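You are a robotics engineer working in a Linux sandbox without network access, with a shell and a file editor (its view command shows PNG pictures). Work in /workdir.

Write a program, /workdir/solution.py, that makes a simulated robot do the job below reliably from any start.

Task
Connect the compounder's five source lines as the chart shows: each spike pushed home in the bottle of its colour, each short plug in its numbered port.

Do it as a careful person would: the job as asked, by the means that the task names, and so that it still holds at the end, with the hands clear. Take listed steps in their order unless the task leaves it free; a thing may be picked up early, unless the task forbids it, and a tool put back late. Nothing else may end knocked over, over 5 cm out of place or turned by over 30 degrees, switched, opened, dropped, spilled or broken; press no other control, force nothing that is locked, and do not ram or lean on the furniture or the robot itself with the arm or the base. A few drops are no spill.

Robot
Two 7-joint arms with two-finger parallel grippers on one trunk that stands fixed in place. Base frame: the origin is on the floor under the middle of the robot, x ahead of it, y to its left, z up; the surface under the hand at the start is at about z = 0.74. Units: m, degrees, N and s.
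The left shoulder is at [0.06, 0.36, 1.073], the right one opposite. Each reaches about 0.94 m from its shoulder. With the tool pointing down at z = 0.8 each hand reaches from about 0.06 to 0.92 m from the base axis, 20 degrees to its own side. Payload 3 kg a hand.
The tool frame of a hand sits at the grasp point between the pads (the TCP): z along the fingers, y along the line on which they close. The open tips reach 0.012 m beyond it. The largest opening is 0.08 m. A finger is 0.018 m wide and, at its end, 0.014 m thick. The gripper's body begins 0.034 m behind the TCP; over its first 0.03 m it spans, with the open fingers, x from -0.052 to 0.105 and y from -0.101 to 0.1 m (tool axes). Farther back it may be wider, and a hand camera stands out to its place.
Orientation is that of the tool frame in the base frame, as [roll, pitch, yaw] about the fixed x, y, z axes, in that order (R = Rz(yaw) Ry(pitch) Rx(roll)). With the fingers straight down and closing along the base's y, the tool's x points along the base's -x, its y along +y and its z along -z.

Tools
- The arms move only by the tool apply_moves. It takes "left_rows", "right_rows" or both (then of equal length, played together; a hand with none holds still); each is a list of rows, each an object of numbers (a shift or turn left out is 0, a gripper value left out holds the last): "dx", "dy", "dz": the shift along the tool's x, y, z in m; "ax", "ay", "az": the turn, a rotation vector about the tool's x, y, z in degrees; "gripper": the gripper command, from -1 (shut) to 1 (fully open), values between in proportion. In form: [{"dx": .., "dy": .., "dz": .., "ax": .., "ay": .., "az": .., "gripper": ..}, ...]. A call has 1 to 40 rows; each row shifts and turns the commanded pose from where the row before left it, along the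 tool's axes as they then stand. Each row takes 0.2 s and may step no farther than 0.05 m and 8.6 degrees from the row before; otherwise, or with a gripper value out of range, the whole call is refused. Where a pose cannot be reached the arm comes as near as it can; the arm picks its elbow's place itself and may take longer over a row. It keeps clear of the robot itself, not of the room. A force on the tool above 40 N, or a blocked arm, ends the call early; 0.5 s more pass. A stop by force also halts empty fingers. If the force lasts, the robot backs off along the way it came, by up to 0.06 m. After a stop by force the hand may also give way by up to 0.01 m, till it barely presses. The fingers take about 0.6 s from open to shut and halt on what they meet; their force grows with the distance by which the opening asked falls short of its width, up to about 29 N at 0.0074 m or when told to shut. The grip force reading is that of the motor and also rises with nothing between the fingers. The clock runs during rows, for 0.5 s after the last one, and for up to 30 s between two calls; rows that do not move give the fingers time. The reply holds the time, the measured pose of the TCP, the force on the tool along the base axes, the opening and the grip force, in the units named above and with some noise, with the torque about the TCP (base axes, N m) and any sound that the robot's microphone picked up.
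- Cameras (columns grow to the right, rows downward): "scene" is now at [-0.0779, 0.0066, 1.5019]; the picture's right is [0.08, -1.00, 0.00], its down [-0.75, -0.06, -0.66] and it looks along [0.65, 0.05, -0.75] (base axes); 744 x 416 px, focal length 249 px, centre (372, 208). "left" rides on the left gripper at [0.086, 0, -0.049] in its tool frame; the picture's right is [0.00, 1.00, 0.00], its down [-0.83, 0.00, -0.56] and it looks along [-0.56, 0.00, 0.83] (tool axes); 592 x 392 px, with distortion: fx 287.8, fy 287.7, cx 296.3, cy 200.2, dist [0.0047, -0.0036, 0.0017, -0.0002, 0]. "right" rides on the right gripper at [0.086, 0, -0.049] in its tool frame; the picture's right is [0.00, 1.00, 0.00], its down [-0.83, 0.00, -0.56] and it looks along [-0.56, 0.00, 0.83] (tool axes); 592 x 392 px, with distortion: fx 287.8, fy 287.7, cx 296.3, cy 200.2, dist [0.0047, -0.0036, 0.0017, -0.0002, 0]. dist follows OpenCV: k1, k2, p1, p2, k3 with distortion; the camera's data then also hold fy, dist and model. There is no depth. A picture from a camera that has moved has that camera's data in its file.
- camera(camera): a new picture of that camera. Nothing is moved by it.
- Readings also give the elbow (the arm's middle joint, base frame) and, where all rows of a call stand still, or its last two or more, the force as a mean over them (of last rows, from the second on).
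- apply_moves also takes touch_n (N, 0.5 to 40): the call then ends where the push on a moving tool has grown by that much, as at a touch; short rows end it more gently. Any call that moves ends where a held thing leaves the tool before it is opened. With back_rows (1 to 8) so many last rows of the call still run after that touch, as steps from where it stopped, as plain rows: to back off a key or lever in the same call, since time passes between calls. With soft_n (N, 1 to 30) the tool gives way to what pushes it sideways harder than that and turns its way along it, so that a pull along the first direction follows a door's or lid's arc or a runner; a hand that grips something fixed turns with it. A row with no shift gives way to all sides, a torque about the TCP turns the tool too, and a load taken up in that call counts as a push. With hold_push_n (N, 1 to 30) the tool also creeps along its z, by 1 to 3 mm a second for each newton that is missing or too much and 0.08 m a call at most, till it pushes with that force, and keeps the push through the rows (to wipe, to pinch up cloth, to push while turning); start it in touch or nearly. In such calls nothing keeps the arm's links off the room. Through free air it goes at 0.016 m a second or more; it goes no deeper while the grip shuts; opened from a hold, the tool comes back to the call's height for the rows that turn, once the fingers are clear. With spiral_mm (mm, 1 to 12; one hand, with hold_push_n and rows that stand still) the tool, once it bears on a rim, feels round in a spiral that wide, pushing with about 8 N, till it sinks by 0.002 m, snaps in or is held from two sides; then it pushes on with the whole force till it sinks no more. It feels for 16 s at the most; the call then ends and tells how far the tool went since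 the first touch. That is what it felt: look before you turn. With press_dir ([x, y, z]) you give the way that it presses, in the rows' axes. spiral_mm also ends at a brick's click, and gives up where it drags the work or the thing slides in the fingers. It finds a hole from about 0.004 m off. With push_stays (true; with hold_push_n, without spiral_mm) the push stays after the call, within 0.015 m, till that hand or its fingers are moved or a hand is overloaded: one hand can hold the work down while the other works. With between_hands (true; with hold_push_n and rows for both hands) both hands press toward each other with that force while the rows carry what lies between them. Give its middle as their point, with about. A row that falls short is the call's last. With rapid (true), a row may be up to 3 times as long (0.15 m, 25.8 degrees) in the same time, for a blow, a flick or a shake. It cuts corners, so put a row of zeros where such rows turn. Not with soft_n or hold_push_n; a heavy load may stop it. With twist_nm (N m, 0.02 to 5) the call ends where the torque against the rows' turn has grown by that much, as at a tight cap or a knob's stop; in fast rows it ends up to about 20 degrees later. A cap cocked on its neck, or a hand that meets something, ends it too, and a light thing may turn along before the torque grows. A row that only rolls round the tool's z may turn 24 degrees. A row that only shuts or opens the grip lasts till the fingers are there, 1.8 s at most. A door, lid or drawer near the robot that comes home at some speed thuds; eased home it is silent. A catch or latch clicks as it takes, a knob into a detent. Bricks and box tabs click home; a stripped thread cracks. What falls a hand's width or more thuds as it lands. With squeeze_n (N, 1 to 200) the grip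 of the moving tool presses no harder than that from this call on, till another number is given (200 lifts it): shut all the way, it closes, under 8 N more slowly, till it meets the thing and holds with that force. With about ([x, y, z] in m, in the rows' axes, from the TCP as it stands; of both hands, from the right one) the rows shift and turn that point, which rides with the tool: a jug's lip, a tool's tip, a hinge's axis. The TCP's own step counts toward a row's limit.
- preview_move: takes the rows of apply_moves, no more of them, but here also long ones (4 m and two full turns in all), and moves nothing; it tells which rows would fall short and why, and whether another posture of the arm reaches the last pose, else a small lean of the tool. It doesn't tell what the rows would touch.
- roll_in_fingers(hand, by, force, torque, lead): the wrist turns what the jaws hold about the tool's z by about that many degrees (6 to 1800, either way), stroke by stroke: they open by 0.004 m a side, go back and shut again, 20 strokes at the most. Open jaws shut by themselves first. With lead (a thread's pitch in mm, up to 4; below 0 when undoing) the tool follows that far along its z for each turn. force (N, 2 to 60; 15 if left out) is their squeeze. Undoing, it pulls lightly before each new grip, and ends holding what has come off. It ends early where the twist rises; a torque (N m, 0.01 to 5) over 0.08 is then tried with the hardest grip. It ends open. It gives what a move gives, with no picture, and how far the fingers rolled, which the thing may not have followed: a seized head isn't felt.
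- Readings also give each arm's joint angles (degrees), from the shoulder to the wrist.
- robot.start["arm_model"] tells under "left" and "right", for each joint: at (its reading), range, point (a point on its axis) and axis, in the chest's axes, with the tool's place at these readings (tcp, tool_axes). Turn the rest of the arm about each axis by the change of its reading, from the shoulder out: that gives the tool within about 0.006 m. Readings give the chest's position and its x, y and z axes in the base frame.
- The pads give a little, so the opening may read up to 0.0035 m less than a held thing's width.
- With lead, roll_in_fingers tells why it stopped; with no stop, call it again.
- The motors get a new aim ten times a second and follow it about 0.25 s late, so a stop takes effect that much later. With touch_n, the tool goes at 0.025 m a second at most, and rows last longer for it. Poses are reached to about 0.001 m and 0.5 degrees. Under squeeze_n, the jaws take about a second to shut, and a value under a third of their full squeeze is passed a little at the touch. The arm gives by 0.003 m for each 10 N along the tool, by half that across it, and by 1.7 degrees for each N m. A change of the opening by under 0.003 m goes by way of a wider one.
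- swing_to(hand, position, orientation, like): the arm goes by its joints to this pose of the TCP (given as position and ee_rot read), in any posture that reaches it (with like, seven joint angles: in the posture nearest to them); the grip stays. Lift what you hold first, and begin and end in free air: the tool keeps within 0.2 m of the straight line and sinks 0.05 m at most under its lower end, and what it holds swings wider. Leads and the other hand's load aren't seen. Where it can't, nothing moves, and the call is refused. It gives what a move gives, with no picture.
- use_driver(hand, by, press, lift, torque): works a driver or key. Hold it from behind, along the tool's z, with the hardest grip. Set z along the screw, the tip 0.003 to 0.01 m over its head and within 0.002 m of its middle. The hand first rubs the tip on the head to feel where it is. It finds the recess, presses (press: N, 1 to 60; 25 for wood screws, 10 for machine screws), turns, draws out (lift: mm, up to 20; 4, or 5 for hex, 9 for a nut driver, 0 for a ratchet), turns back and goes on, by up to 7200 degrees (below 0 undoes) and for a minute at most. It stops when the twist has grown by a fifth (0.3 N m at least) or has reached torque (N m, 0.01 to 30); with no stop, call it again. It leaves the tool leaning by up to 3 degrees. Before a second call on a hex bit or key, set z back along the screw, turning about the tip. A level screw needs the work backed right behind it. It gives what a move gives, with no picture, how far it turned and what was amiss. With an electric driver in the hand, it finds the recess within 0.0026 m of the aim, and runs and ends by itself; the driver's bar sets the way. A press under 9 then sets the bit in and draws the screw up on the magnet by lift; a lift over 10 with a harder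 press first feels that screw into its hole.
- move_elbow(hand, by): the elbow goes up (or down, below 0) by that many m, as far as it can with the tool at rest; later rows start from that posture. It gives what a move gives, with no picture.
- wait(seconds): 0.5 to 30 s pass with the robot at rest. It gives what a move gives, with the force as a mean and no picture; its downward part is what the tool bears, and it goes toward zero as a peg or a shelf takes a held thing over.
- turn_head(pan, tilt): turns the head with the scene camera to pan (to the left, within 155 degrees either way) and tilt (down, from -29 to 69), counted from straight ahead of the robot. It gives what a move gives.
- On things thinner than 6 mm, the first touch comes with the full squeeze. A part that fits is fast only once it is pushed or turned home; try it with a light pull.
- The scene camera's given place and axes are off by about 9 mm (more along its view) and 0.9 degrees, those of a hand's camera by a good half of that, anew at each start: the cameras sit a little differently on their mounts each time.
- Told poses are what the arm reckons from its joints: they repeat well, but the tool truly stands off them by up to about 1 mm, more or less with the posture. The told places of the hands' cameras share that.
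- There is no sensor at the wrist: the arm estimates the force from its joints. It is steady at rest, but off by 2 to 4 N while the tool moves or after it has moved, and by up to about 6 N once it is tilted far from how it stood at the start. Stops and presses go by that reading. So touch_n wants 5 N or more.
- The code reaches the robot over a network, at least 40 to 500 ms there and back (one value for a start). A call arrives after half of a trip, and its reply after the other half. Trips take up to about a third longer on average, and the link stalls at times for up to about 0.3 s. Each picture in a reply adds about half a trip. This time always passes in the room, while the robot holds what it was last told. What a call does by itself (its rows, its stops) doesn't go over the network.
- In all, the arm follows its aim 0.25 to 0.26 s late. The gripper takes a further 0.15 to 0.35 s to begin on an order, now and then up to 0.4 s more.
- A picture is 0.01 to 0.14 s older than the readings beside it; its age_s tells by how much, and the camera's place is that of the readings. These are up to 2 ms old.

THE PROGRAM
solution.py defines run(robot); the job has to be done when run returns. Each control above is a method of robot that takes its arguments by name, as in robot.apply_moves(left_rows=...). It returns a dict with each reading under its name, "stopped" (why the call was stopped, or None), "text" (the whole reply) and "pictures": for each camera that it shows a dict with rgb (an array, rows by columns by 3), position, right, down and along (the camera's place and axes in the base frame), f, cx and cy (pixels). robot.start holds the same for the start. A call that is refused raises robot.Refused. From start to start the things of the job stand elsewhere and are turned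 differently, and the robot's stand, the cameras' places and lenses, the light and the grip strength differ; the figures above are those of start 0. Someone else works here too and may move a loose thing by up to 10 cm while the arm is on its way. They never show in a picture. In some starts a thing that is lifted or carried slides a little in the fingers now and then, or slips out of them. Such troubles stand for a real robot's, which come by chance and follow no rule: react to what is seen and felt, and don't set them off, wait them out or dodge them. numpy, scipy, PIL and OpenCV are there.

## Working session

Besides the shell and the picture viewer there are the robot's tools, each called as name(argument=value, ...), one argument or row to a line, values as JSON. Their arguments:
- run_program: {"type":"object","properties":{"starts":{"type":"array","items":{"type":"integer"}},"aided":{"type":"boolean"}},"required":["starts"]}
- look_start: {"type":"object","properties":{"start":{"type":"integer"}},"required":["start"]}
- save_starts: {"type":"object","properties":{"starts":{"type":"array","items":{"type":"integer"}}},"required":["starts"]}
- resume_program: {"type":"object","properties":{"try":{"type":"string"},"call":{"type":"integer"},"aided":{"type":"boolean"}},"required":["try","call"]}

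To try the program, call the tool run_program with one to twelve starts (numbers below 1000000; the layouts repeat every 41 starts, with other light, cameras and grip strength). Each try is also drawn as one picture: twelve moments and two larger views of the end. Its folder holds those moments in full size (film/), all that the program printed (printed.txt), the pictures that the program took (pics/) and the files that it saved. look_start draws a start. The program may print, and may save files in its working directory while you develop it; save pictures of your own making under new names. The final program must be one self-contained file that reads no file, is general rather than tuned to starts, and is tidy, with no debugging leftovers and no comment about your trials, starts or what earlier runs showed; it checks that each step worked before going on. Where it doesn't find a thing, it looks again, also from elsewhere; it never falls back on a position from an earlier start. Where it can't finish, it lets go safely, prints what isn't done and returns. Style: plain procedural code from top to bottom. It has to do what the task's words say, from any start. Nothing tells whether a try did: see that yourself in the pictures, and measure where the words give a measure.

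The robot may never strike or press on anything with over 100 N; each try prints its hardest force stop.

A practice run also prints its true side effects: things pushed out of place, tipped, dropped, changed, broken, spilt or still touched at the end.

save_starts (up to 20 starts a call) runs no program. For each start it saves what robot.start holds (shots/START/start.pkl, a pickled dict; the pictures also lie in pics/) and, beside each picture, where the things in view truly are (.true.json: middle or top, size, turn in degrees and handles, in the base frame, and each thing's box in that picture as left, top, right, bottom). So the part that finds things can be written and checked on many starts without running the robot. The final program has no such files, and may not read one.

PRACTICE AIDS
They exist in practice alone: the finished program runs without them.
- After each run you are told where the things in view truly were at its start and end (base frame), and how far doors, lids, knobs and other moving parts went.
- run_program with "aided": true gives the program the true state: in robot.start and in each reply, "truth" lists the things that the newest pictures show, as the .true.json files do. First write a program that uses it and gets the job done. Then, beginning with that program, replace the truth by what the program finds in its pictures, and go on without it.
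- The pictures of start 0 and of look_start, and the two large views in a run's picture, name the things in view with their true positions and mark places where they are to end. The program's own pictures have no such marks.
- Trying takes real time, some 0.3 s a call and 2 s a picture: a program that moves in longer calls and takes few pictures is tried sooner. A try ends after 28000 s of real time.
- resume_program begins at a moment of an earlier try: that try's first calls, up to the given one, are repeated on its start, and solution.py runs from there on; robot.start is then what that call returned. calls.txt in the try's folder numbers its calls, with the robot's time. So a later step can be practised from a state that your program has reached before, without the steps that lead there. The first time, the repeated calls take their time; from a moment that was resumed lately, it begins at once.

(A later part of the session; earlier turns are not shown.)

run_program(
  starts=[133,135,136,137,139,141,142,143,144,123,124,121],
)

```text
start 133: the program ran to its end; ended at 1306 s after 579 calls; force stops 0; side effects: none; picture: runs/067_start133/film.png
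truly, at the start (base frame, m): red source line middle [0.52, -0.262, 0.744]; red line spike middle [0.649, -0.273, 0.747], turned -106.0 degrees; red line plug middle [0.639, -0.316, 0.746], turned -105.0 degrees; yellow source line middle [0.704, 0.326, 0.743]; yellow line spike middle [0.834, 0.333, 0.747], turned -94.0 degrees; yellow line plug middle [0.829, 0.29, 0.746], turned -94.0 degrees; blue source line middle [0.685, -0.349, 0.743]; blue line spike middle [0.789, -0.268, 0.747], turned -62.0 degrees; blue line plug middle [0.807, -0.308, 0.746], turned -62.0 degrees; green source line middle [0.598, -0.237, 0.743]; green line spike middle [0.712, -0.173, 0.747], turned -71.0 degrees; green line plug middle [0.725, -0.215, 0.746], turned -70.0 degrees; purple source line middle [0.587, 0.274, 0.743]; purple line spike middle [0.717, 0.294, 0.747], turned -91.0 degrees; purple line plug middle [0.713, 0.25, 0.746], turned -91.0 degrees; phosphate bottle middle [0.664, -0.087, 0.814], turned -96.0 degrees
truly, at the end (base frame, m): red source line middle [0.615, 0.061, 0.851]; red line spike middle [0.689, 0.14, 0.872], turned 20.0 degrees; red line plug middle [0.545, 0.041, 0.771], turned -97.0 degrees; yellow source line middle [0.596, 0.092, 0.86]; yellow line spike middle [0.683, 0.083, 0.872], turned 85.0 degrees; yellow line plug middle [0.557, 0.154, 0.772], turned -96.0 degrees; blue source line middle [0.577, 0.019, 0.84]; blue line spike middle [0.676, 0.027, 0.872], turned -98.0 degrees; blue line plug middle [0.532, -0.072, 0.772], turned -97.0 degrees; green source line middle [0.583, 0.03, 0.852]; green line spike middle [0.67, -0.03, 0.872], turned 24.0 degrees; green line plug middle [0.551, 0.098, 0.772], turned -96.0 degrees; purple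 source line middle [0.601, -0.031, 0.852]; purple line spike middle [0.664, -0.087, 0.872], turned -102.0 degrees; purple line plug middle [0.538, -0.016, 0.771], turned 84.0 degrees; pump drive middle [0.415, -0.84, 0.811], turned -90.0 degrees

start 135: the program ran to its end; ended at 916 s after 435 calls; force stops 0; side effects: none; picture: runs/067_start135/film.png
truly, at the start (base frame, m): red source line middle [0.724, -0.259, 0.744]; red line spike middle [0.846, -0.217, 0.747], turned -81.0 degrees; red line plug middle [0.851, -0.261, 0.746], turned -81.0 degrees; yellow source line middle [0.623, 0.379, 0.743]; yellow line spike middle [0.741, 0.435, 0.747], turned -73.0 degrees; yellow line plug middle [0.752, 0.393, 0.746], turned -73.0 degrees; blue source line middle [0.645, -0.247, 0.743]; blue line spike middle [0.775, -0.23, 0.747], turned -92.0 degrees; blue line plug middle [0.771, -0.273, 0.746], turned -92.0 degrees; green source line middle [0.557, -0.165, 0.743]; green line spike middle [0.67, -0.097, 0.747], turned -69.0 degrees; green line plug middle [0.684, -0.139, 0.746], turned -69.0 degrees; purple source line middle [0.617, 0.302, 0.743]; purple line spike middle [0.747, 0.326, 0.747], turned -91.0 degrees; purple line plug middle [0.744, 0.282, 0.746], turned -91.0 degrees; potassium bottle middle [0.726, 0.21, 0.814], turned -89.0 degrees
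truly, at the end (base frame, m): red source line middle [0.667, 0.117, 0.847]; red line spike middle [0.726, 0.21, 0.872], turned -100.0 degrees; red line plug middle [0.596, 0.093, 0.772], turned -89.0 degrees; yellow source line middle [0.634, 0.237, 0.862]; yellow line spike middle [0.727, 0.154, 0.872], turned 87.0 degrees; yellow line plug middle [0.593, 0.207, 0.771], turned -89.0 degrees; blue source line middle [0.65, 0.073, 0.836]; blue line spike middle [0.729, 0.097, 0.872], turned -88.0 degrees; blue line plug middle [0.599, -0.021, 0.772], turned 91.0 degrees; green source line middle [0.646, 0.071, 0.834]; green line spike middle [0.73, 0.039, 0.872], turned 95.0 degrees; green line plug middle [0.595, 0.15, 0.771], turned -88.0 degrees; purple source line middle [0.652, -0.039, 0.833]; purple line spike middle [0.731, -0.018, 0.872], turned 89.0 degrees; purple line plug middle [0.598, 0.036, 0.772], turned -88.0 degrees; pump drive middle [0.465, -0.79, 0.811], turned -90.0 degrees

start 136: the program ran to its end; ended at 892 s after 420 calls; force stops 0; side effects: none; picture: runs/067_start136/film.png
truly, at the start (base frame, m): red source line middle [0.671, -0.361, 0.743]; red line spike middle [0.782, -0.292, 0.747], turned -68.0 degrees; red line plug middle [0.797, -0.333, 0.746], turned -68.0 degrees; yellow source line middle [0.589, 0.381, 0.743]; yellow line spike middle [0.716, 0.347, 0.747], turned -115.0 degrees; yellow line plug middle [0.696, 0.308, 0.746], turned -115.0 degrees; blue source line middle [0.562, -0.428, 0.744]; blue line spike middle [0.67, -0.357, 0.748], turned -67.0 degrees; blue line plug middle [0.688, -0.396, 0.746], turned -66.0 degrees; green source line middle [0.542, -0.21, 0.743]; green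 line spike middle [0.658, -0.148, 0.747], turned -72.0 degrees; green line plug middle [0.669, -0.19, 0.746], turned -72.0 degrees; purple source line middle [0.601, 0.244, 0.743]; purple line spike middle [0.731, 0.261, 0.747], turned -92.0 degrees; purple line plug middle [0.727, 0.217, 0.746], turned -92.0 degrees; potassium bottle middle [0.713, 0.156, 0.814], turned -88.0 degrees
truly, at the end (base frame, m): red source line middle [0.635, 0.103, 0.843]; red line spike middle [0.713, 0.156, 0.872], turned 106.0 degrees; red line plug middle [0.584, 0.037, 0.771], turned -88.0 degrees; yellow source line middle [0.634, 0.104, 0.834]; yellow line spike middle [0.715, 0.099, 0.872], turned 93.0 degrees; yellow line plug middle [0.58, 0.151, 0.771], turned -88.0 degrees; blue source line middle [0.624, -0.004, 0.844]; blue line spike middle [0.717, 0.042, 0.872], turned 124.0 degrees; blue line plug middle [0.588, -0.077, 0.772], turned 92.0 degrees; green source line middle [0.644, 0.037, 0.839]; green line spike middle [0.719, -0.015, 0.872], turned 152.0 degrees; green line plug middle [0.582, 0.094, 0.772], turned 92.0 degrees; purple source line middle [0.651, -0.027, 0.846]; purple line spike middle [0.721, -0.072, 0.872], turned -85.0 degrees; purple line plug middle [0.586, -0.02, 0.772], turned 92.0 degrees; pump drive middle [0.415, -0.84, 0.811], turned -90.0 degrees

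start 137: the program ran to its end; ended at 975 s after 438 calls; force stops 0; side effects: none; picture: runs/067_start137/film.png
truly, at the start (base frame, m): red source line middle [0.676, -0.324, 0.743]; red line spike middle [0.802, -0.363, 0.747], turned -117.0 degrees; red line plug middle [0.779, -0.401, 0.746], turned -117.0 degrees; yellow source line middle [0.559, 0.218, 0.743]; yellow line spike middle [0.665, 0.295, 0.747], turned -64.0 degrees; yellow line plug middle [0.683, 0.255, 0.746], turned -64.0 degrees; blue source line middle [0.534, -0.496, 0.743]; blue line spike middle [0.657, -0.45, 0.747], turned -79.0 degrees; blue line plug middle [0.662, -0.494, 0.746], turned -79.0 degrees; green source line middle [0.522, -0.279, 0.743]; green line spike middle [0.654, -0.271, 0.747], turned -97.0 degrees; green line plug middle [0.645, -0.315, 0.747], turned -95.0 degrees; purple source line middle [0.58, 0.136, 0.743]; purple line spike middle [0.704, 0.177, 0.747], turned -82.0 degrees; purple line plug middle [0.708, 0.133, 0.746], turned -82.0 degrees; nutrition compounder middle [0.695, -0.053, 0.771], turned -88.0 degrees
truly, at the end (base frame, m): red source line middle [0.636, 0.031, 0.84]; red line spike middle [0.736, 0.062, 0.872], turned 93.0 degrees; red line plug middle [0.607, -0.056, 0.771], turned -88.0 degrees; yellow source line middle [0.622, 0.001, 0.846]; yellow line spike middle [0.738, 0.005, 0.872], turned -114.0 degrees; yellow line plug middle [0.603, 0.058, 0.772], turned -89.0 degrees; blue source line middle [0.633, -0.085, 0.843]; blue line spike middle [0.74, -0.052, 0.872], turned 92.0 degrees; blue line plug middle [0.611, -0.17, 0.772], turned -89.0 degrees; green source line middle [0.642, -0.079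, 0.84]; green line spike middle [0.742, -0.109, 0.872], turned -88.0 degrees; green line plug middle [0.605, 0.001, 0.771], turned 92.0 degrees; purple source line middle [0.674, -0.117, 0.861]; purple line spike middle [0.744, -0.166, 0.872], turned 27.0 degrees; purple line plug middle [0.609, -0.113, 0.772], turned -88.0 degrees; pump rotor middle [0.455, -0.792, 0.759], turned -70.0 degrees

start 139: the program ran to its end; ended at 1142 s after 485 calls; force stops 1, the hardest at 40 N; side effects: none; picture: runs/067_start139/film.png
truly, at the start (base frame, m): red source line middle [0.751, -0.179, 0.743]; red line spike middle [0.881, -0.159, 0.747], turned -91.0 degrees; red line plug middle [0.878, -0.203, 0.746], turned -91.0 degrees; yellow source line middle [0.596, 0.447, 0.743]; yellow line spike middle [0.727, 0.447, 0.747], turned -100.0 degrees; yellow line plug middle [0.717, 0.404, 0.746], turned -100.0 degrees; blue source line middle [0.643, -0.252, 0.743]; blue line spike middle [0.774, -0.239, 0.747], turned -94.0 degrees; blue line plug middle [0.768, -0.283, 0.746], turned -94.0 degrees; green source line middle [0.732, -0.05, 0.743]; green line spike middle [0.863, -0.078, 0.747], turned -125.0 degrees; green line plug middle [0.836, -0.112, 0.746], turned -125.0 degrees; purple source line middle [0.609, 0.376, 0.743]; purple line spike middle [0.739, 0.358, 0.747], turned -108.0 degrees; purple line plug middle [0.723, 0.317, 0.746], turned -108.0 degrees; nutrition compounder middle [0.73, 0.133, 0.771], turned -94.0 degrees
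truly, at the end (base frame, m): red source line middle [0.701, 0.233, 0.835]; red line spike middle [0.783, 0.243, 0.872], turned -69.0 degrees; red line plug middle [0.642, 0.14, 0.772], turned 85.0 degrees; yellow source line middle [0.697, 0.275, 0.865]; yellow line spike middle [0.779, 0.187, 0.872], turned 49.0 degrees; yellow line plug middle [0.65, 0.253, 0.771], turned -94.0 degrees; blue source line middle [0.699, 0.075, 0.842]; blue line spike middle [0.774, 0.129, 0.872], turned 90.0 degrees; blue line plug middle [0.633, 0.026, 0.771], turned -94.0 degrees; green source line middle [0.721, 0.164, 0.847]; green line spike middle [0.77, 0.073, 0.872], turned -97.0 degrees; green line plug middle [0.646, 0.196, 0.771], turned 86.0 degrees; purple source line middle [0.686, 0.003, 0.833]; purple line spike middle [0.766, 0.016, 0.872], turned 84.0 degrees; purple line plug middle [0.638, 0.083, 0.772], turned -94.0 degrees; pump drive middle [0.465, -0.74, 0.811], turned -90.0 degrees
Setback: the left hand was stopped on its way.
Setback: the left hand was stopped on its way.

start 141: the program ran to its end; ended at 792 s after 323 calls; force stops 0; side effects: none; picture: runs/067_start141/film.png
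truly, at the start (base frame, m): red source line middle [0.71, -0.127, 0.743]; red line spike middle [0.812, -0.041, 0.747], turned -83.0 degrees; red line plug middle [0.815, -0.085, 0.746], turned -83.0 degrees; yellow source line middle [0.582, 0.432, 0.743]; yellow line spike middle [0.72, 0.452, 0.747], turned -88.0 degrees; yellow line plug middle [0.7, 0.41, 0.746], turned -82.0 degrees; blue source line middle [0.626, -0.254, 0.743]; blue line spike middle [0.756, -0.248, 0.747], turned -97.0 degrees; blue line plug middle [0.749, -0.291, 0.746], turned -97.0 degrees; green source line middle [0.603, -0.16, 0.743]; green line spike middle [0.715, -0.091, 0.747], turned -68.0 degrees; green line plug middle [0.729, -0.133, 0.746], turned -68.0 degrees; purple source line middle [0.64, 0.34, 0.743]; purple line spike middle [0.769, 0.367, 0.747], turned -83.0 degrees; purple line plug middle [0.766, 0.322, 0.746], turned -88.0 degrees; phosphate bottle middle [0.685, 0.008, 0.814], turned -100.0 degrees
truly, at the end (base frame, m): red source line middle [0.51, -0.002, 0.756]; red line spike middle [0.54, -0.215, 0.747], turned 179.0 degrees; red line plug middle [0.574, 0.144, 0.771], turned -100.0 degrees; yellow source line middle [0.476, 0.227, 0.76]; yellow line spike middle [0.462, 0.277, 0.747], turned -85.0 degrees; yellow line plug middle [0.594, 0.256, 0.771], turned -98.0 degrees; blue source line middle [0.409, -0.074, 0.747]; blue line spike middle [0.236, -0.199, 0.747], turned 124.0 degrees; blue line plug middle [0.554, 0.031, 0.771], turned -98.0 degrees; green source line middle [0.425, 0.096, 0.747]; green line spike middle [0.238, -0.015, 0.747], turned 120.0 degrees; green line plug middle [0.584, 0.2, 0.771], turned -100.0 degrees; purple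 source line middle [0.468, 0.001, 0.756]; purple line spike middle [0.372, 0.099, 0.748], turned 28.0 degrees; purple line plug middle [0.564, 0.087, 0.771], turned -99.0 degrees; pump drive middle [0.415, -0.74, 0.811], turned -90.0 degrees
Setback: the yellow plug did not go in.
Setback: the yellow spike has turned in the fingers.
Setback: it found no way there; nothing moved.
Setback: it found no way there; nothing moved.
Setback: it found no way there; nothing moved.
Setback: the left hand fell short of its goal.
Not done: the yellow spike is not seated.
Not done: the green spike is not seated.
Not done: the red spike is not seated.
Not done: the purple spike is not seated.
Not done: the blue spike is not seated.

start 142: the program ran to its end; ended at 1114 s after 550 calls; force stops 0; side effects: none; picture: runs/067_start142/film.png
truly, at the start (base frame, m): red source line middle [0.725, -0.343, 0.744]; red line spike middle [0.855, -0.321, 0.747], turned -89.0 degrees; red line plug middle [0.851, -0.368, 0.746], turned -92.0 degrees; yellow source line middle [0.704, 0.241, 0.748]; yellow line spike middle [0.82, 0.303, 0.747], turned -78.0 degrees; yellow line plug middle [0.826, 0.26, 0.746], turned -78.0 degrees; blue source line middle [0.627, -0.375, 0.745]; blue line spike middle [0.739, -0.416, 0.749], turned -136.0 degrees; blue line plug middle [0.716, -0.465, 0.748], turned 44.0 degrees; green source line middle [0.664, -0.231, 0.743]; green line spike middle [0.795, -0.219, 0.747], turned -95.0 degrees; green line plug middle [0.789, -0.262, 0.746], turned -95.0 degrees; purple source line middle [0.619, 0.253, 0.743]; purple line spike middle [0.75, 0.236, 0.747], turned -107.0 degrees; purple line plug middle [0.734,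 0.194, 0.746], turned -107.0 degrees; potassium bottle middle [0.767, 0.097, 0.814], turned -95.0 degrees
truly, at the end (base frame, m): red source line middle [0.665, 0.077, 0.836]; red line spike middle [0.767, 0.097, 0.872], turned 114.0 degrees; red line plug middle [0.625, -0.006, 0.772], turned -95.0 degrees; yellow source line middle [0.689, 0.125, 0.847]; yellow line spike middle [0.762, 0.04, 0.872], turned -94.0 degrees; yellow line plug middle [0.634, 0.108, 0.771], turned 85.0 degrees; blue source line middle [0.664, -0.026, 0.834]; blue line spike middle [0.757, -0.017, 0.872], turned 115.0 degrees; blue line plug middle [0.615, -0.119, 0.771], turned 85.0 degrees; green source line middle [0.674, -0.053, 0.829]; green line spike middle [0.752, -0.074, 0.872], turned 115.0 degrees; green line plug middle [0.629, 0.051, 0.772], turned 87.0 degrees; purple source line middle [0.663, -0.146, 0.835]; purple line spike middle [0.748, -0.13, 0.872], turned 84.0 degrees; purple line plug middle [0.62, -0.063, 0.772], turned -95.0 degrees; pump roller middle [0.415, -0.75, 0.75], turned 90.0 degrees
Setback: the left hand was stopped on its way.

start 143: the program ran to its end; ended at 1016 s after 442 calls; force stops 0; side effects: none; picture: runs/067_start143/film.png
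truly, at the start (base frame, m): red source line middle [0.745, -0.325, 0.748]; red line spike middle [0.828, -0.226, 0.747], turned -51.0 degrees; red line plug middle [0.854, -0.261, 0.746], turned -51.0 degrees; yellow source line middle [0.525, 0.304, 0.743]; yellow line spike middle [0.657, 0.3, 0.747], turned -102.0 degrees; yellow line plug middle [0.645, 0.257, 0.746], turned -102.0 degrees; blue source line middle [0.627, -0.331, 0.744]; blue line spike middle [0.758, -0.323, 0.747], turned -96.0 degrees; blue line plug middle [0.75, -0.369, 0.746], turned -98.0 degrees; green source line middle [0.578, -0.294, 0.744]; green line spike middle [0.688, -0.219, 0.747], turned -61.0 degrees; green line plug middle [0.7, -0.259, 0.746], turned -69.0 degrees; purple source line middle [0.609, 0.164, 0.743]; purple line spike middle [0.726, 0.224, 0.747], turned -73.0 degrees; purple line plug middle [0.737, 0.181, 0.746], turned -73.0 degrees; potassium bottle middle [0.702, 0.106, 0.814], turned -81.0 degrees
truly, at the end (base frame, m): red source line middle [0.622, 0.058, 0.843]; red line spike middle [0.702, 0.106, 0.872], turned 159.0 degrees; red line plug middle [0.589, -0.028, 0.771], turned -81.0 degrees; yellow source line middle [0.588, 0.06, 0.864]; yellow line spike middle [0.711, 0.05, 0.872], turned -80.0 degrees; yellow line plug middle [0.571, 0.085, 0.771], turned 99.0 degrees; blue source line middle [0.622, -0.057, 0.849]; blue line spike middle [0.721, -0.007, 0.872], turned 100.0 degrees; blue line plug middle [0.608, -0.14, 0.772], turned -81.0 degrees; green source line middle [0.62, -0.049, 0.852]; green line spike middle [0.73, -0.063, 0.872], turned -87.0 degrees; green line plug middle [0.58, 0.028, 0.772], turned 100.0 degrees;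 purple source line middle [0.666, -0.083, 0.846]; purple line spike middle [0.739, -0.119, 0.872], turned -88.0 degrees; purple line plug middle [0.599, -0.084, 0.771], turned 99.0 degrees; pump rotor middle [0.455, -0.742, 0.759], turned -70.0 degrees

start 144: the program ran to its end; ended at 1078 s after 460 calls; force stops 0; side effects: none; picture: runs/067_start144/film.png
truly, at the start (base frame, m): red source line middle [0.762, -0.202, 0.743]; red line spike middle [0.886, -0.156, 0.747], turned -80.0 degrees; red line plug middle [0.891, -0.2, 0.746], turned -80.0 degrees; yellow source line middle [0.632, 0.446, 0.743]; yellow line spike middle [0.76, 0.478, 0.747], turned -86.0 degrees; yellow line plug middle [0.761, 0.434, 0.746], turned -86.0 degrees; blue source line middle [0.63, -0.371, 0.743]; blue line spike middle [0.738, -0.296, 0.747], turned -65.0 degrees; blue line plug middle [0.754, -0.337, 0.746], turned -65.0 degrees; green source line middle [0.702, -0.155, 0.743]; green line spike middle [0.805, -0.074, 0.747], turned -62.0 degrees; green line plug middle [0.824, -0.114, 0.746], turned -62.0 degrees; purple source line middle [0.715, 0.382, 0.743]; purple line spike middle [0.845, 0.405, 0.747], turned -90.0 degrees; rotor disc middle [0.535, -0.502, 0.744], turned -80.0 degrees; phosphate bottle middle [0.796, 0.02, 0.814], turned -92.0 degrees
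truly, at the end (base frame, m): red source line middle [0.715, 0.211, 0.849]; red line spike middle [0.804, 0.248, 0.872], turned 100.0 degrees; red line plug middle [0.667, 0.138, 0.771], turned -92.0 degrees; yellow source line middle [0.688, 0.225, 0.86]; yellow line spike middle [0.802, 0.19, 0.872], turned -78.0 degrees; yellow line plug middle [0.671, 0.252, 0.771], turned -92.0 degrees; blue source line middle [0.72, 0.117, 0.834]; blue line spike middle [0.8, 0.133, 0.872], turned -86.0 degrees; blue line plug middle [0.663, 0.024, 0.771], turned 88.0 degrees; green source line middle [0.716, 0.101, 0.833]; green line spike middle [0.798, 0.077, 0.872], turned 87.0 degrees; green line plug middle [0.669, 0.195, 0.772], turned -91.0 degrees; purple source line middle [0.715, 0.001, 0.834]; purple line spike middle [0.796, 0.02, 0.872], turned 88.0 degrees; purple line plug middle [0.665, 0.081, 0.772], turned -92.0 degrees; pump drive middle [0.515, -0.74, 0.811], turned -90.0 degrees
Setback: a finger came down on something beside the green spike.

start 123: the program ran to its end; ended at 975 s after 406 calls; force stops 0; side effects: none; picture: runs/067_start123/film.png
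truly, at the start (base frame, m): red source line middle [0.536, -0.242, 0.743]; red line spike middle [0.664, -0.271, 0.747], turned -113.0 degrees; red line plug middle [0.645, -0.311, 0.746], turned -113.0 degrees; yellow source line middle [0.496, 0.404, 0.743]; yellow line spike middle [0.624, 0.374, 0.747], turned -113.0 degrees; yellow line plug middle [0.605, 0.335, 0.746], turned -113.0 degrees; blue source line middle [0.648, -0.331, 0.743]; blue line spike middle [0.78, -0.323, 0.747], turned -118.0 degrees; blue line plug middle [0.757, -0.361, 0.746], turned -118.0 degrees; green source line middle [0.635, -0.211, 0.743]; green line spike middle [0.745, -0.178, 0.747], turned -61.0 degrees; green line plug middle [0.764, -0.218, 0.746], turned -61.0 degrees; purple source line middle [0.614, 0.255, 0.743]; purple line spike middle [0.742, 0.286, 0.747], turned -86.0 degrees; purple line plug middle [0.743, 0.242, 0.746], turned -86.0 degrees; potassium bottle middle [0.688, 0.152, 0.814], turned -80.0 degrees
truly, at the end (base frame, m): red source line middle [0.598, 0.122, 0.832]; red line spike middle [0.687, 0.151, 0.872], turned -53.0 degrees; red line plug middle [0.578, 0.016, 0.772], turned -80.0 degrees; yellow source line middle [0.629, 0.076, 0.837]; yellow line spike middle [0.698, 0.096, 0.872], turned -131.0 degrees; yellow line plug middle [0.555, 0.127, 0.772], turned -78.0 degrees; blue source line middle [0.624, -0.01, 0.833]; blue line spike middle [0.708, 0.04, 0.872], turned -45.0 degrees; blue line plug middle [0.598, -0.096, 0.772], turned -80.0 degrees; green source line middle [0.632, -0.018, 0.835]; green line spike middle [0.719, -0.016, 0.872], turned 96.0 degrees; green line plug middle [0.568, 0.072, 0.772], turned -79.0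 degrees; purple source line middle [0.665, -0.079, 0.841]; purple line spike middle [0.729, -0.072, 0.872], turned -119.0 degrees; purple line plug middle [0.588, -0.04, 0.772], turned 101.0 degrees; pump drive middle [0.415, -0.84, 0.811], turned -90.0 degrees
Setback: a finger came down on something beside the green plug.
Setback: it found no way there; nothing moved.

start 124: the program ran to its end; ended at 854 s after 401 calls; force stops 0; side effects: none; picture: runs/067_start124/film.png
truly, at the start (base frame, m): red source line middle [0.511, -0.294, 0.743]; red line spike middle [0.642, -0.31, 0.747], turned -107.0 degrees; red line plug middle [0.627, -0.351, 0.746], turned -107.0 degrees; yellow source line middle [0.667, 0.278, 0.743]; yellow line spike middle [0.796, 0.305, 0.747], turned -88.0 degrees; yellow line plug middle [0.795, 0.261, 0.746], turned -88.0 degrees; blue source line middle [0.697, -0.28, 0.743]; blue line spike middle [0.814, -0.334, 0.747], turned -125.0 degrees; blue line plug middle [0.79, -0.371, 0.746], turned -125.0 degrees; green source line middle [0.624, -0.198, 0.744]; green line spike middle [0.755, -0.22, 0.747], turned -109.0 degrees; green line plug middle [0.735, -0.259, 0.747], turned -108.0 degrees; purple source line middle [0.523, 0.171, 0.743]; purple line spike middle [0.652, 0.196, 0.747], turned -89.0 degrees; purple line plug middle [0.65, 0.152, 0.746], turned -89.0 degrees; potassium bottle middle [0.722, 0.089, 0.814], turned -91.0 degrees
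truly, at the end (base frame, m): red source line middle [0.629, 0.048, 0.849]; red line spike middle [0.723, 0.089, 0.872], turned 87.0 degrees; red line plug middle [0.587, -0.022, 0.771], turned -92.0 degrees; yellow source line middle [0.607, 0.03, 0.853]; yellow line spike middle [0.722, 0.032, 0.872], turned -101.0 degrees; yellow line plug middle [0.59, 0.092, 0.772], turned -91.0 degrees; blue source line middle [0.615, -0.05, 0.834]; blue line spike middle [0.72, -0.025, 0.872], turned 77.0 degrees; blue line plug middle [0.584, -0.136, 0.771], turned -92.0 degrees; green source line middle [0.663, -0.016, 0.843]; green line spike middle [0.718, -0.082, 0.872], turned 99.0 degrees; green line plug middle [0.588, 0.035, 0.772], turned -91.0 degrees; purple source line middle [0.627, -0.158, 0.829]; purple line spike middle [0.717, -0.139, 0.872], turned 82.0 degrees; purple line plug middle [0.585, -0.079, 0.771], turned 89.0 degrees; pump rotor middle [0.455, -0.742, 0.759], turned -70.0 degrees

start 121: the program ran to its end; ended at 979 s after 480 calls; force stops 0; side effects: none; picture: runs/067_start121/film.png
truly, at the start (base frame, m): red source line middle [0.648, -0.198, 0.743]; red line spike middle [0.768, -0.145, 0.747], turned -76.0 degrees; red line plug middle [0.777, -0.188, 0.746], turned -76.0 degrees; yellow source line middle [0.696, 0.439, 0.743]; yellow line spike middle [0.82, 0.481, 0.747], turned -81.0 degrees; yellow line plug middle [0.825, 0.437, 0.746], turned -81.0 degrees; blue source line middle [0.503, -0.303, 0.743]; blue line spike middle [0.626, -0.258, 0.747], turned -80.0 degrees; blue line plug middle [0.632, -0.302, 0.746], turned -80.0 degrees; green source line middle [0.566, -0.086, 0.743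]; green line spike middle [0.695, -0.059, 0.747], turned -88.0 degrees; green line plug middle [0.694, -0.103, 0.746], turned -88.0 degrees; purple source line middle [0.622, 0.367, 0.743]; purple line spike middle [0.753, 0.37, 0.747], turned -98.0 degrees; purple line plug middle [0.744, 0.327, 0.746], turned -98.0 degrees; potassium bottle middle [0.689, 0.258, 0.814], turned -81.0 degrees
truly, at the end (base frame, m): red source line middle [0.628, 0.188, 0.845]; red line spike middle [0.69, 0.259, 0.872], turned 92.0 degrees; red line plug middle [0.576, 0.125, 0.771], turned -81.0 degrees; yellow source line middle [0.583, 0.227, 0.869]; yellow line spike middle [0.698, 0.202, 0.872], turned -94.0 degrees; yellow line plug middle [0.558, 0.237, 0.771], turned 99.0 degrees; blue source line middle [0.647, 0.078, 0.842]; blue line spike middle [0.708, 0.146, 0.872], turned 114.0 degrees; blue line plug middle [0.594, 0.012, 0.771], turned -82.0 degrees; green source line middle [0.624, 0.093, 0.832]; green line spike middle [0.717, 0.09, 0.872], turned 95.0 degrees; green line plug middle [0.567, 0.181, 0.772], turned -80.0 degrees; purple source line middle [0.651, 0.016, 0.832]; purple line spike middle [0.726, 0.033, 0.872], turned 97.0 degrees; purple line plug middle [0.586, 0.068, 0.772], turned -80.0 degrees; pump drive middle [0.415, -0.74, 0.811], turned -90.0 degrees
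Setback: there is no free place for the purple line.
Setback: there is no free place for the purple line.
```

```bash
cd /workdir; tail -n 40 runs/067_start141/calls.txt | cut -c1-260; ls runs/067_start141 | head; grep -n -i "refus\|swing" runs/067_start123/calls.txt | cut -c1-260 | head -40
```

```text
281 686.4 s apply_moves
282 691.1 s apply_moves
283 700.0 s apply_moves
284 707.7 s apply_moves
285 708.1 s camera
286 709.9 s apply_moves
287 711.8 s apply_moves
288 717.2 s apply_moves
289 718.7 s apply_moves
290 720.2 s apply_moves
291 721.9 s apply_moves
292 724.3 s apply_moves
293 724.7 s camera
294 728.0 s apply_moves
295 728.4 s camera
296 733.9 s apply_moves
297 735.6 s apply_moves
298 736.0 s camera
299 738.4 s apply_moves
300 739.7 s apply_moves
301 741.9 s apply_moves
302 743.2 s apply_moves
303 748.7 s apply_moves
304 749.1 s camera
305 751.7 s swing_to
306 754.6 s swing_to
307 757.7 s swing_to
308 760.0 s apply_moves
309 760.4 s camera
310 762.4 s apply_moves
311 764.3 s apply_moves
312 765.6 s apply_moves
313 774.5 s apply_moves
314 783.2 s apply_moves
315 784.4 s apply_moves
316 785.9 s apply_moves
317 787.4 s apply_moves
318 789.4 s apply_moves
319 790.9 s apply_moves
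320 792.0 s apply_moves
calls.txt
film
film.png
pics
printed.txt
solution.py
87:87 195.7 s swing_to
88:88 197.6 s swing_to
110:110 248.3 s swing_to
111:111 250.7 s swing_to
127:127 281.0 s swing_to
231:231 525.1 s swing_to
232:232 527.0 s swing_to
241:241 542.9 s swing_to
242:242 544.9 s swing_to
243:243 547.0 s swing_to
260:260 603.0 s swing_to
264:264 612.2 s swing_to
265:265 613.8 s swing_to
274:274 630.4 s swing_to
275:275 632.6 s swing_to
276:276 634.9 s swing_to
290:290 676.0 s swing_to
295:295 688.2 s swing_to
297:297 696.8 s swing_to
298:298 698.5 s swing_to
307:307 715.2 s swing_to
308:308 717.1 s swing_to
309:309 719.0 s swing_to
323:323 762.6 s swing_to
350:350 813.3 s swing_to
351:351 815.3 s swing_to
352:352 817.3 s swing_to
367:367 875.1 s swing_to
379:379 897.2 s swing_to
380:380 899.2 s swing_to
381:381 901.1 s swing_to
400:400 964.9 s swing_to
405:405 974.6 s swing_to
```

View /workdir/runs/067_start141/film.png

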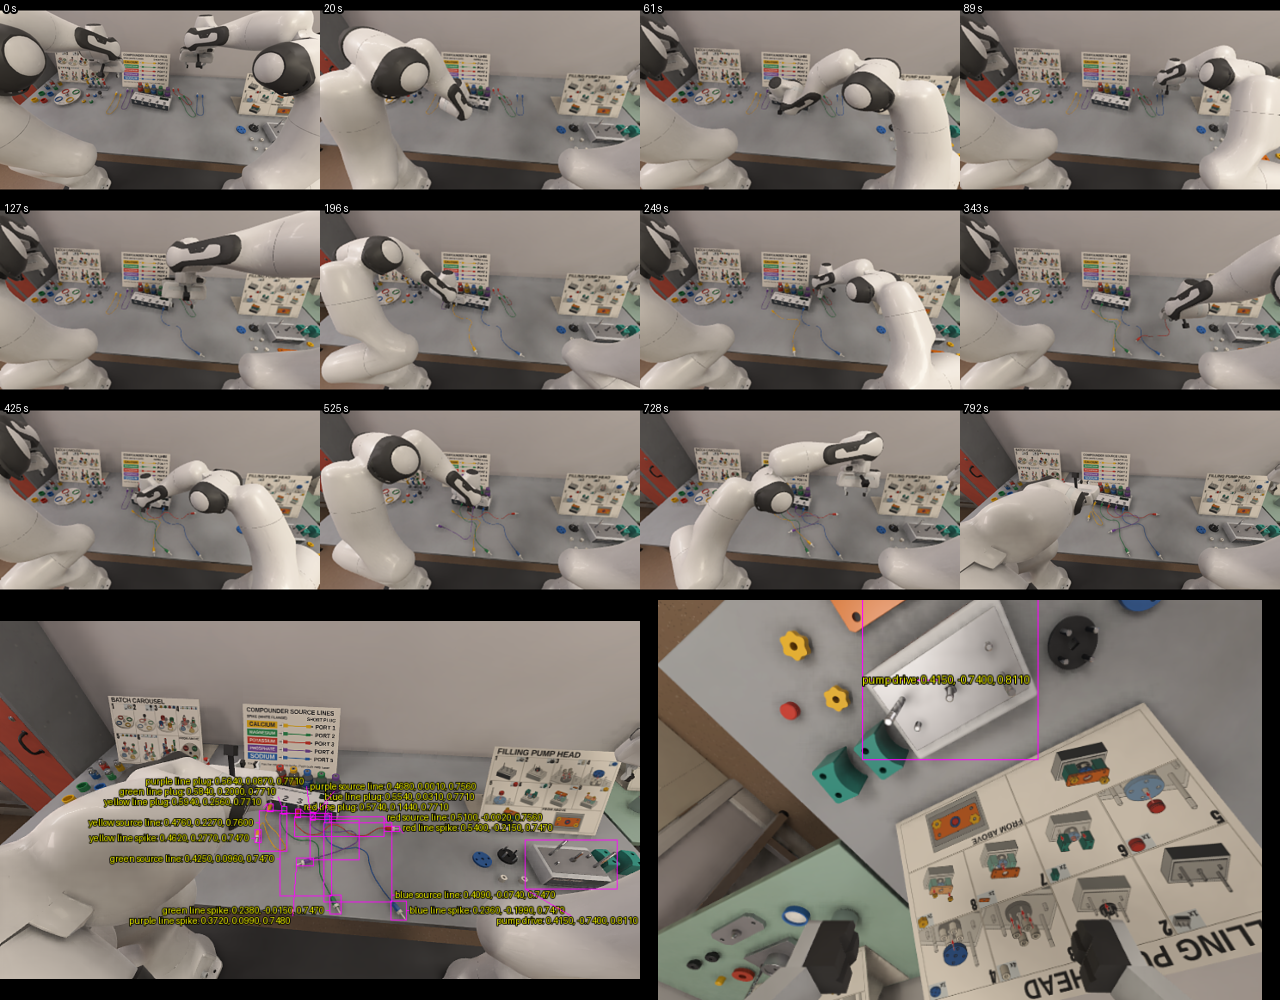

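```bash
cd /workdir; for d in runs/067_*; do echo $d $(stat -c %y $d/pics/$(ls $d/pics | head -1) | cut -c12-19) $(stat -c %y $d/film.png | cut -c12-19); done; for d in runs/066_*; do echo $d $(stat -c %y $d/pics/$(ls $d/pics | head -1) | cut -c12-19) $(stat -c %y $d/film.png | cut -c12-19); done; sed -n '375,410p' runs/067_start123/calls.txt | tr '\n' ';'; echo; cat dev/build.sh; cat dev/e38.py; ls runs/067_start141/pics | tail -4; cat runs/067_start141/pics/$(ls runs/067_start141/pics | grep json | tail -1); ls runs/067_start141/film; grep -l "found no way" runs/*/printed.txt runs/*/log.txt
```

```text
runs/067_start121 00:00:00 00:00:00
runs/067_start123 00:00:00 00:00:00
runs/067_start124 00:00:00 00:00:00
runs/067_start133 00:00:00 00:00:00
runs/067_start135 00:00:00 00:00:00
runs/067_start136 00:00:00 00:00:00
runs/067_start137 00:00:00 00:00:00
runs/067_start139 00:00:00 00:00:00
runs/067_start141 00:00:00 00:00:00
runs/067_start142 00:00:00 00:00:00
runs/067_start143 00:00:00 00:00:00
runs/067_start144 00:00:00 00:00:00
runs/066_start118 00:00:00 00:00:00
runs/066_start131 00:00:00 00:00:00
runs/066_start159 00:00:00 00:00:00
runs/066_start172 00:00:00 00:00:00
runs/066_start200 00:00:00 00:00:00
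runs/066_start213 00:00:00 00:00:00
375 888.5 s apply_moves;376 889.9 s apply_moves;377 894.6 s apply_moves;378 895.0 s camera;379 897.2 s swing_to;380 899.2 s swing_to;381 901.1 s swing_to;382 903.4 s apply_moves;383 903.7 s camera;384 905.9 s apply_moves;385 907.8 s apply_moves;386 912.0 s apply_moves;387 913.5 s apply_moves;388 914.9 s apply_moves;389 915.2 s camera;390 916.4 s apply_moves;391 918.1 s apply_moves;392 927.0 s apply_moves;393 936.4 s apply_moves;394 939.4 s apply_moves;395 948.3 s apply_moves;396 957.6 s apply_moves;397 958.6 s apply_moves;398 960.4 s apply_moves;399 961.5 s apply_moves;400 964.9 s swing_to;401 966.3 s apply_moves;402 966.6 s camera;403 968.1 s apply_moves;404 972.5 s apply_moves;405 974.6 s swing_to;
cd /workdir; cat src/*.py dev/dbg.py $@ > solution.py; python -m pyflakes solution.py 2>/dev/null | grep -v -e redefinition -e 'imported but'; python -m py_compile solution.py
import os
def run(robot):
    s=int(os.getcwd().split('start')[-1]) if 'start' in os.getcwd() else None
    begin(robot); get_bearings()
    c='green' if state['lines']['green']['points'][:,1].mean()>-0.15 else 'yellow'
    crease=int(abs(robot.start['left_position'][0])*1e4)%2==0 if s is None else s in (131,172,118)
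    log('colour',c,'crease',crease,s)
    if crease:
        g=('right',np.array([0.5258,-0.0870,0.743]),30.0,0.054) if c=='green' else ('left',np.array([0.5168,0.388,0.743]),0.0,0.054)
        def forced():
            hand=pick_up(c,'cable',lambda:g); source=pose(hand)[0]
            move(hand, source + 0.015 * UP, step=0.01)
            slide(hand,source+np.array([-0.12,-0.03 if c=='green' else -0.08,0.03]),step=0.005); forget(c); let_go(hand); look_back(hand,source-[0.03,0,0],source)
        attempt(forced)
    for _ in range(5):
        if connector_grasp(c,'plug') and not is_caught(c): log('PLUG GRASPABLE'); break
        if not attempt(work_on,c,'plug'):
            state['setbacks'][c]+=1; attempt(tidy_up); attempt(survey_table)
    else: log('graspable at end',connector_grasp(c,'plug'))
351_left.json
351_left.png
356_left.json
356_left.png
{"position": [0.5458, 0.1925, 1.0339], "right": [-0.0739, -0.9973, 0.0024], "down": [-0.5642, 0.0398, -0.8246], "along": [0.8223, -0.0622, -0.5656], "f": 287.8, "cx": 296.3, "cy": 200.2, "fy": 287.7, "dist": [0.0047, -0.0036, 0.0017, -0.0002, 0], "model": "radial", "age_s": 0.044}00_0s.png
01_20s.png
02_61s.png
03_89s.png
04_127s.png
05_196s.png
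06_249s.png
07_343s.png
08_425s.png
09_525s.png
10_728s.png
11_792s.png
runs/018_start5/printed.txt
runs/027_start41/printed.txt
runs/027_start47/printed.txt
runs/027_start48/printed.txt
runs/027_start51/printed.txt
runs/060_start105/printed.txt
runs/067_start123/printed.txt
runs/067_start141/printed.txt
runs/018_start5/log.txt
runs/027_start41/log.txt
runs/027_start47/log.txt
runs/027_start48/log.txt
runs/027_start51/log.txt
runs/060_start105/log.txt
```

```bash
cd /workdir; cat dev/dbg.py | head -120; grep -h -B6 -A3 "found no way" runs/06[0-6]*/log.txt runs/05*/log.txt | cut -c1-220 | head -60
```

```text
# ------------------------------------------------------------ development only
import pickle, time, functools, traceback
np.set_printoptions(precision=4,suppress=True,linewidth=200)
LOG=open('log.txt','w',buffering=1); NSHOT=[0]; NMAP=[0]
def log(*a): print(f"[{state['reading']['t']:.0f}]",*a,file=LOG)
def take(camera):
    r=state['robot'].camera(camera=camera); listen(r); shot=dict(r['pictures'][camera],camera=camera); NSHOT[0]+=1
    state['truth']=r.get('truth')
    pickle.dump(dict(shot=shot,truth=r.get('truth'),reading={k:v for k,v in state['reading'].items() if k not in('pictures','truth')},
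        unit=state.get('unit'),mount=dict(state['mount']),seated=set(state['seated'])),open(f's{NSHOT[0]:03d}.pkl','wb'))
    log('   shot',NSHOT[0],camera)
    return balanced(shot)
COL=dict(red=(255,0,0),yellow=(255,220,0),green=(0,200,0),blue=(40,90,255),purple=(200,0,255))
def mapview():
    im=np.full(MAP_SHAPE+(3,),150,np.uint8); im[state['marked']]=120; im[state['room']==0]=40; im[~state['on_table']]=(110,80,60)
    for c in HUES: im[state['coloured'][c]]=np.array(COL[c])//2
    px=lambda p:(int(round((p[1]-MAP_ORIGIN[1])/CELL)),int(round((p[0]-MAP_ORIGIN[0])/CELL)))
    for c,l in state['lines'].items(): im[l['mask']]=COL[c]
    for c,l in state['lines'].items():
        for k,(p,h) in l['ends'].items(): cv2.line(im,px(p),px(p+0.04*toward(h)),(255,255,255) if k=='spike' else (0,0,0),2)
    if ROUTE[0] is not None:
        for p in ROUTE[0]: cv2.circle(im,px(p),1,(0,255,255),-1)
    return im
_read_map=read_map
def read_map():
    _read_map(); cv2.imwrite(f'm{NSHOT[0]:03d}.png',mapview()[::-1,::-1,::-1])
_keep=keep
def keep(reply):
    _keep(reply)
    ex=[l for l in reply['text'].splitlines() if l.startswith('heard')]
    st=(reply["stopped"] or "").replace("; the commanded pose is now the measured one","").replace("stopped in ","")[:90]
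    if (st or ex) and "as was asked" not in st and not ("sank" in st and ex): log("   !",st,ex,np.array(reply[state["hand"]+"_position"]),reply[state["hand"]+"_force"])
    return reply
def traced(name,show=False):
    f=globals()[name]
    def g(*a,**k):
        if not show: log(name,*[x for x in a if not callable(x)])
        try: r=f(*a,**k)
        except Exception as e:
            if not getattr(e,'told',0): log('  FAIL in',name,type(e).__name__,e,pose(state['hand'])[0],joints(state['hand']),opening(state['hand'])); e.told=1
            raise
        if show: log('  ',name,'->',r)
        return r
    globals()[name]=g
for n in ('work_on','shift_line','tidy_up','look_for','leave_bottle','press_afresh','survey_table'): traced(n)
for n in ('cable_route',): traced(n,True)
ROUTE=[None]
_plug_route=plug_route
def plug_route(hand,colour):
    r,y=_plug_route(hand,colour); ROUTE[0]=r; log('   route',r[0],y[0].round(),'spike at',(r[0]-0.02*toward(y[0]))[:2]); return r,y
_seat_plug=seat_plug
def seat_plug(hand,colour):
    _seat_plug(hand,colour); l=state['lines'].get(colour)
    if l and 'spike' in l['ends'] and ROUTE[0] is not None:
        r=ROUTE[0]; y=bearing(r[0]-r[1]); p,h=l['ends']['spike']
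        log('   landed',np.round(in_frame((*(r[0]+0.02*toward(y))[:2],y),p),3),round((h-y+180)%360-180),'graspable' if connector_grasp(colour,'spike') else 'NOT graspable')
    else: log('   landed ?')
_push_home=push_home
def push_home(hand,colour,kind,home):
    n=len(state['sounds']); t=state['reading']['t']; _push_home(hand,colour,kind,home); p,o=pose(hand)
    log('   pushed',colour,kind,((p-home)@o).round(4),state['sounds'][n:],round(state['reading']['t']-t))
_change_posture=change_posture
def change_posture(hand,goal,orientation,angles,stages=1):
    if abs(orientation[2,2])>0.9 and abs(pose(hand)[1][2,2])>0.9: log('   elbow',hand,joints(hand).round(),stages)
    _change_posture(hand,goal,orientation,angles,stages)
_attempt=attempt
def attempt(step,*a):
    ok=_attempt(step,*a)
    if not ok: log('  SETBACK in',getattr(step,'__name__',''),a)
    return ok
_close_on=close_on
def close_on(colour,part,hand,point,yaw,width):
    o=''
    for t in state['truth'] or []:
        if part in WIDTH and t['name']==f'{colour} line {part}':
            ht=(t['yaw']+90-yaw+90)%180-90+yaw; e=point+GRIP_BACK[part]*toward(yaw)-(np.array(t['centre'])-toward(ht)*(0.004 if part=='plug' else 0.013))
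            o=f"err {e@toward(ht)*1e3:.1f} {e@toward(ht+90)*1e3:.1f} {yaw-ht:.0f} z {t['centre'][2]} tilt {t.get('tilt')}"
    if part=='spike': o+=f' risk {seating_risk(hand,colour,part,point,yaw)}'
    log('   grasp',hand,point[:2],round(yaw),round(width,3),o)
    _close_on(colour,part,hand,point,yaw,width); log('   closed',opening(hand),pose(hand)[0][2].round(4))
for n in ('free_line','check_seats','survey_round'): traced(n)
for n in ('freeing_goal',): traced(n,True)
_match_housing=match_housing
def match_housing(shot,unit,margin,turns,cell):
    r=_match_housing(shot,unit,margin,turns,cell)
    if cell<0.001: log('   housing %.2f'%r[0],(np.array(in_frame(state['unit'],r[1]))*1e3).round(1),round(r[1][2]-state['unit'][2],1))
    return r
_shows_face=shows_face
def shows_face(shot):
    r=_shows_face(shot)
    if not r: log('   FACE NOT SEEN')
    return r
_shows_seated=shows_seated
def shows_seated(shot,colour,kind):
    r=_shows_seated(shot,colour,kind)
    if not r and pose(shot['camera'])[0][2]>0.9: log('   NOT SEEN seated',colour,kind)
    return r
_depth_in_hand=depth_in_hand
def depth_in_hand(shot,colour,kind):
    r=_depth_in_hand(shot,colour,kind); p,o=pose(shot['camera'])
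    log('   depth %.1f'%(r*1e3),[(o.T@(np.array(t['centre'])-p)*1e3).round(1) for t in state['truth'] or [] if t['name']==f'{colour} line {kind}'],opening(shot['camera']))
    return r
_pivot_in_hand=pivot_in_hand
def pivot_in_hand(shot,colour,depth):
    r=_pivot_in_hand(shot,colour,depth); log('   pivot',r,[t.get('tilt') for t in state['truth'] or [] if t['name']==f'{colour} line spike']); return r
NDUMP=[0]
def dump(tag=''):
    NDUMP[0]+=1; import gzip
    s={k:v for k,v in state.items() if k not in('robot','cells','reading','room','tall_room','edge_room','truth')}
    s['shots']=[]; s['t']=state['reading']['t']
    pickle.dump(s,gzip.open(f'd{int(s["t"]):04d}{tag}.pkz','wb',compresslevel=1))
def undump(robot,f):
    import gzip
    new_map(); state.update(pickle.load(gzip.open(f,'rb'))); state.update(robot=robot,reading=robot.start,truth=None); _read_map()
_work_on=work_on
def work_on(colour,kind):
    dump(); _work_on(colour,kind)
_flange_gap=flange_gap
[809]    depth 5.2 [] 0.0153
[809]    pivot 0.0 []
[818]    pushed green spike [-0.002  -0.001   0.0001] ['heard: snap'] 5
[820]    shot 70 right
[820]    gap green 0.30
[820] leave_bottle right green
[841]   FAIL in leave_bottle Refused it found no way there; nothing moved [0.5143 0.0535 1.0208] [  87.7   19.   -30.9  126.5 -103.9   68.8  -32.5] 0.0303
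[841]   SETBACK in work_on ('green', 'spike')
[841] tidy_up
[843] leave_bottle right green
```

```bash
cd /workdir; grep -h -B2 -A12 "found no way" runs/060_start105/log.txt | cut -c1-220 | head -40; for d in 018_start5 027_start41 027_start47 027_start48 027_start51; do grep -h -A3 "found no way" runs/$d/log.txt | cut -c1-220 | head -8; done; cat runs/067_start141/pics/356_left.json; ls runs/067_start141/pics | tail -12; tail -5 runs/067_start123/printed.txt
```

```text
[820]    gap green 0.30
[820] leave_bottle right green
[841]   FAIL in leave_bottle Refused it found no way there; nothing moved [0.5143 0.0535 1.0208] [  87.7   19.   -30.9  126.5 -103.9   68.8  -32.5] 0.0303
[841]   SETBACK in work_on ('green', 'spike')
[841] tidy_up
[843] leave_bottle right green
[847] check_seats
[848]    shot 71 right
[848]    housing 0.94 [0. 0.] 0.0
[848] survey_table
[851]    shot 72 right
[855]    shot 73 right
[864]    shot 74 left
[868]    shot 75 left
[868] work_on yellow spike
[480]   FAIL in seat_spike Refused it found no way there; nothing moved [0.5185 0.0282 0.9606] [-78.7 -25.3 119.9 122.2   8.5  35.7  11. ] 0.0157
[480] tidy_up red
[480]   FAIL in tidy_up Refused row 1 steps farther than a row can; nothing moved [0.5185 0.0282 0.9606] [-78.7 -25.3 119.9 122.2   8.5  35.7  11. ] 0.0157
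[522]   FAIL in work_on Refused it found no way there; nothing moved [ 0.2994 -0.3081  0.9599] [  56.    37.4   18.8   82.3  -12.7   64.4 -103.7] 0.0252
[522]   SETBACK in g ('blue', 'spike')
[522] tidy_up
[523] check_seats
[483]   FAIL in work_on Refused it found no way there; nothing moved [ 0.2807 -0.3126  0.9597] [ 55.4  38.3  22.   81.5 -15.1  66.2 -50.3] 0.0245
[483]   SETBACK in g ('blue', 'spike')
[483] tidy_up
[486] check_seats
--
[649]   FAIL in work_on Refused it found no way there; nothing moved [ 0.2791 -0.3187  0.9621] [ 48.   39.7  31.9  83.1 -22.   63.6 -44.5] 0.0247
[649]   SETBACK in g ('blue', 'spike')
[649] tidy_up
[1268]   FAIL in work_on Refused it found no way there; nothing moved [0.2447 0.339  0.9618] [ 37.1  53.2  57.4  77.8 -44.9  73.  -47. ] 0.025
[1268]   SETBACK in g ('yellow', 'spike')
[1268] tidy_up
[1270] check_seats
[757]   FAIL in work_on Refused it found no way there; nothing moved [ 0.3036 -0.3036  0.959 ] [ 53.   38.4  22.5  81.5 -15.4  66.5 -18.1] 0.0245
[757]   SETBACK in g ('blue', 'spike')
[757] tidy_up
[759] check_seats
{"position": [0.5458, 0.1925, 1.0339], "right": [-0.0739, -0.9973, 0.0024], "down": [-0.5642, 0.0398, -0.8246], "along": [0.8223, -0.0622, -0.5656], "f": 287.8, "cx": 296.3, "cy": 200.2, "fy": 287.7, "dist": [0.0047, -0.0036, 0.0017, -0.0002, 0], "model": "radial", "age_s": 0.044}331_left.json
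331_left.png
339_left.json
339_left.png
342_left.json
342_left.png
345_left.json
345_left.png
351_left.json
351_left.png
356_left.json
356_left.png
Setback: a finger came down on something beside the green plug.
Setback: it found no way there; nothing moved.
```

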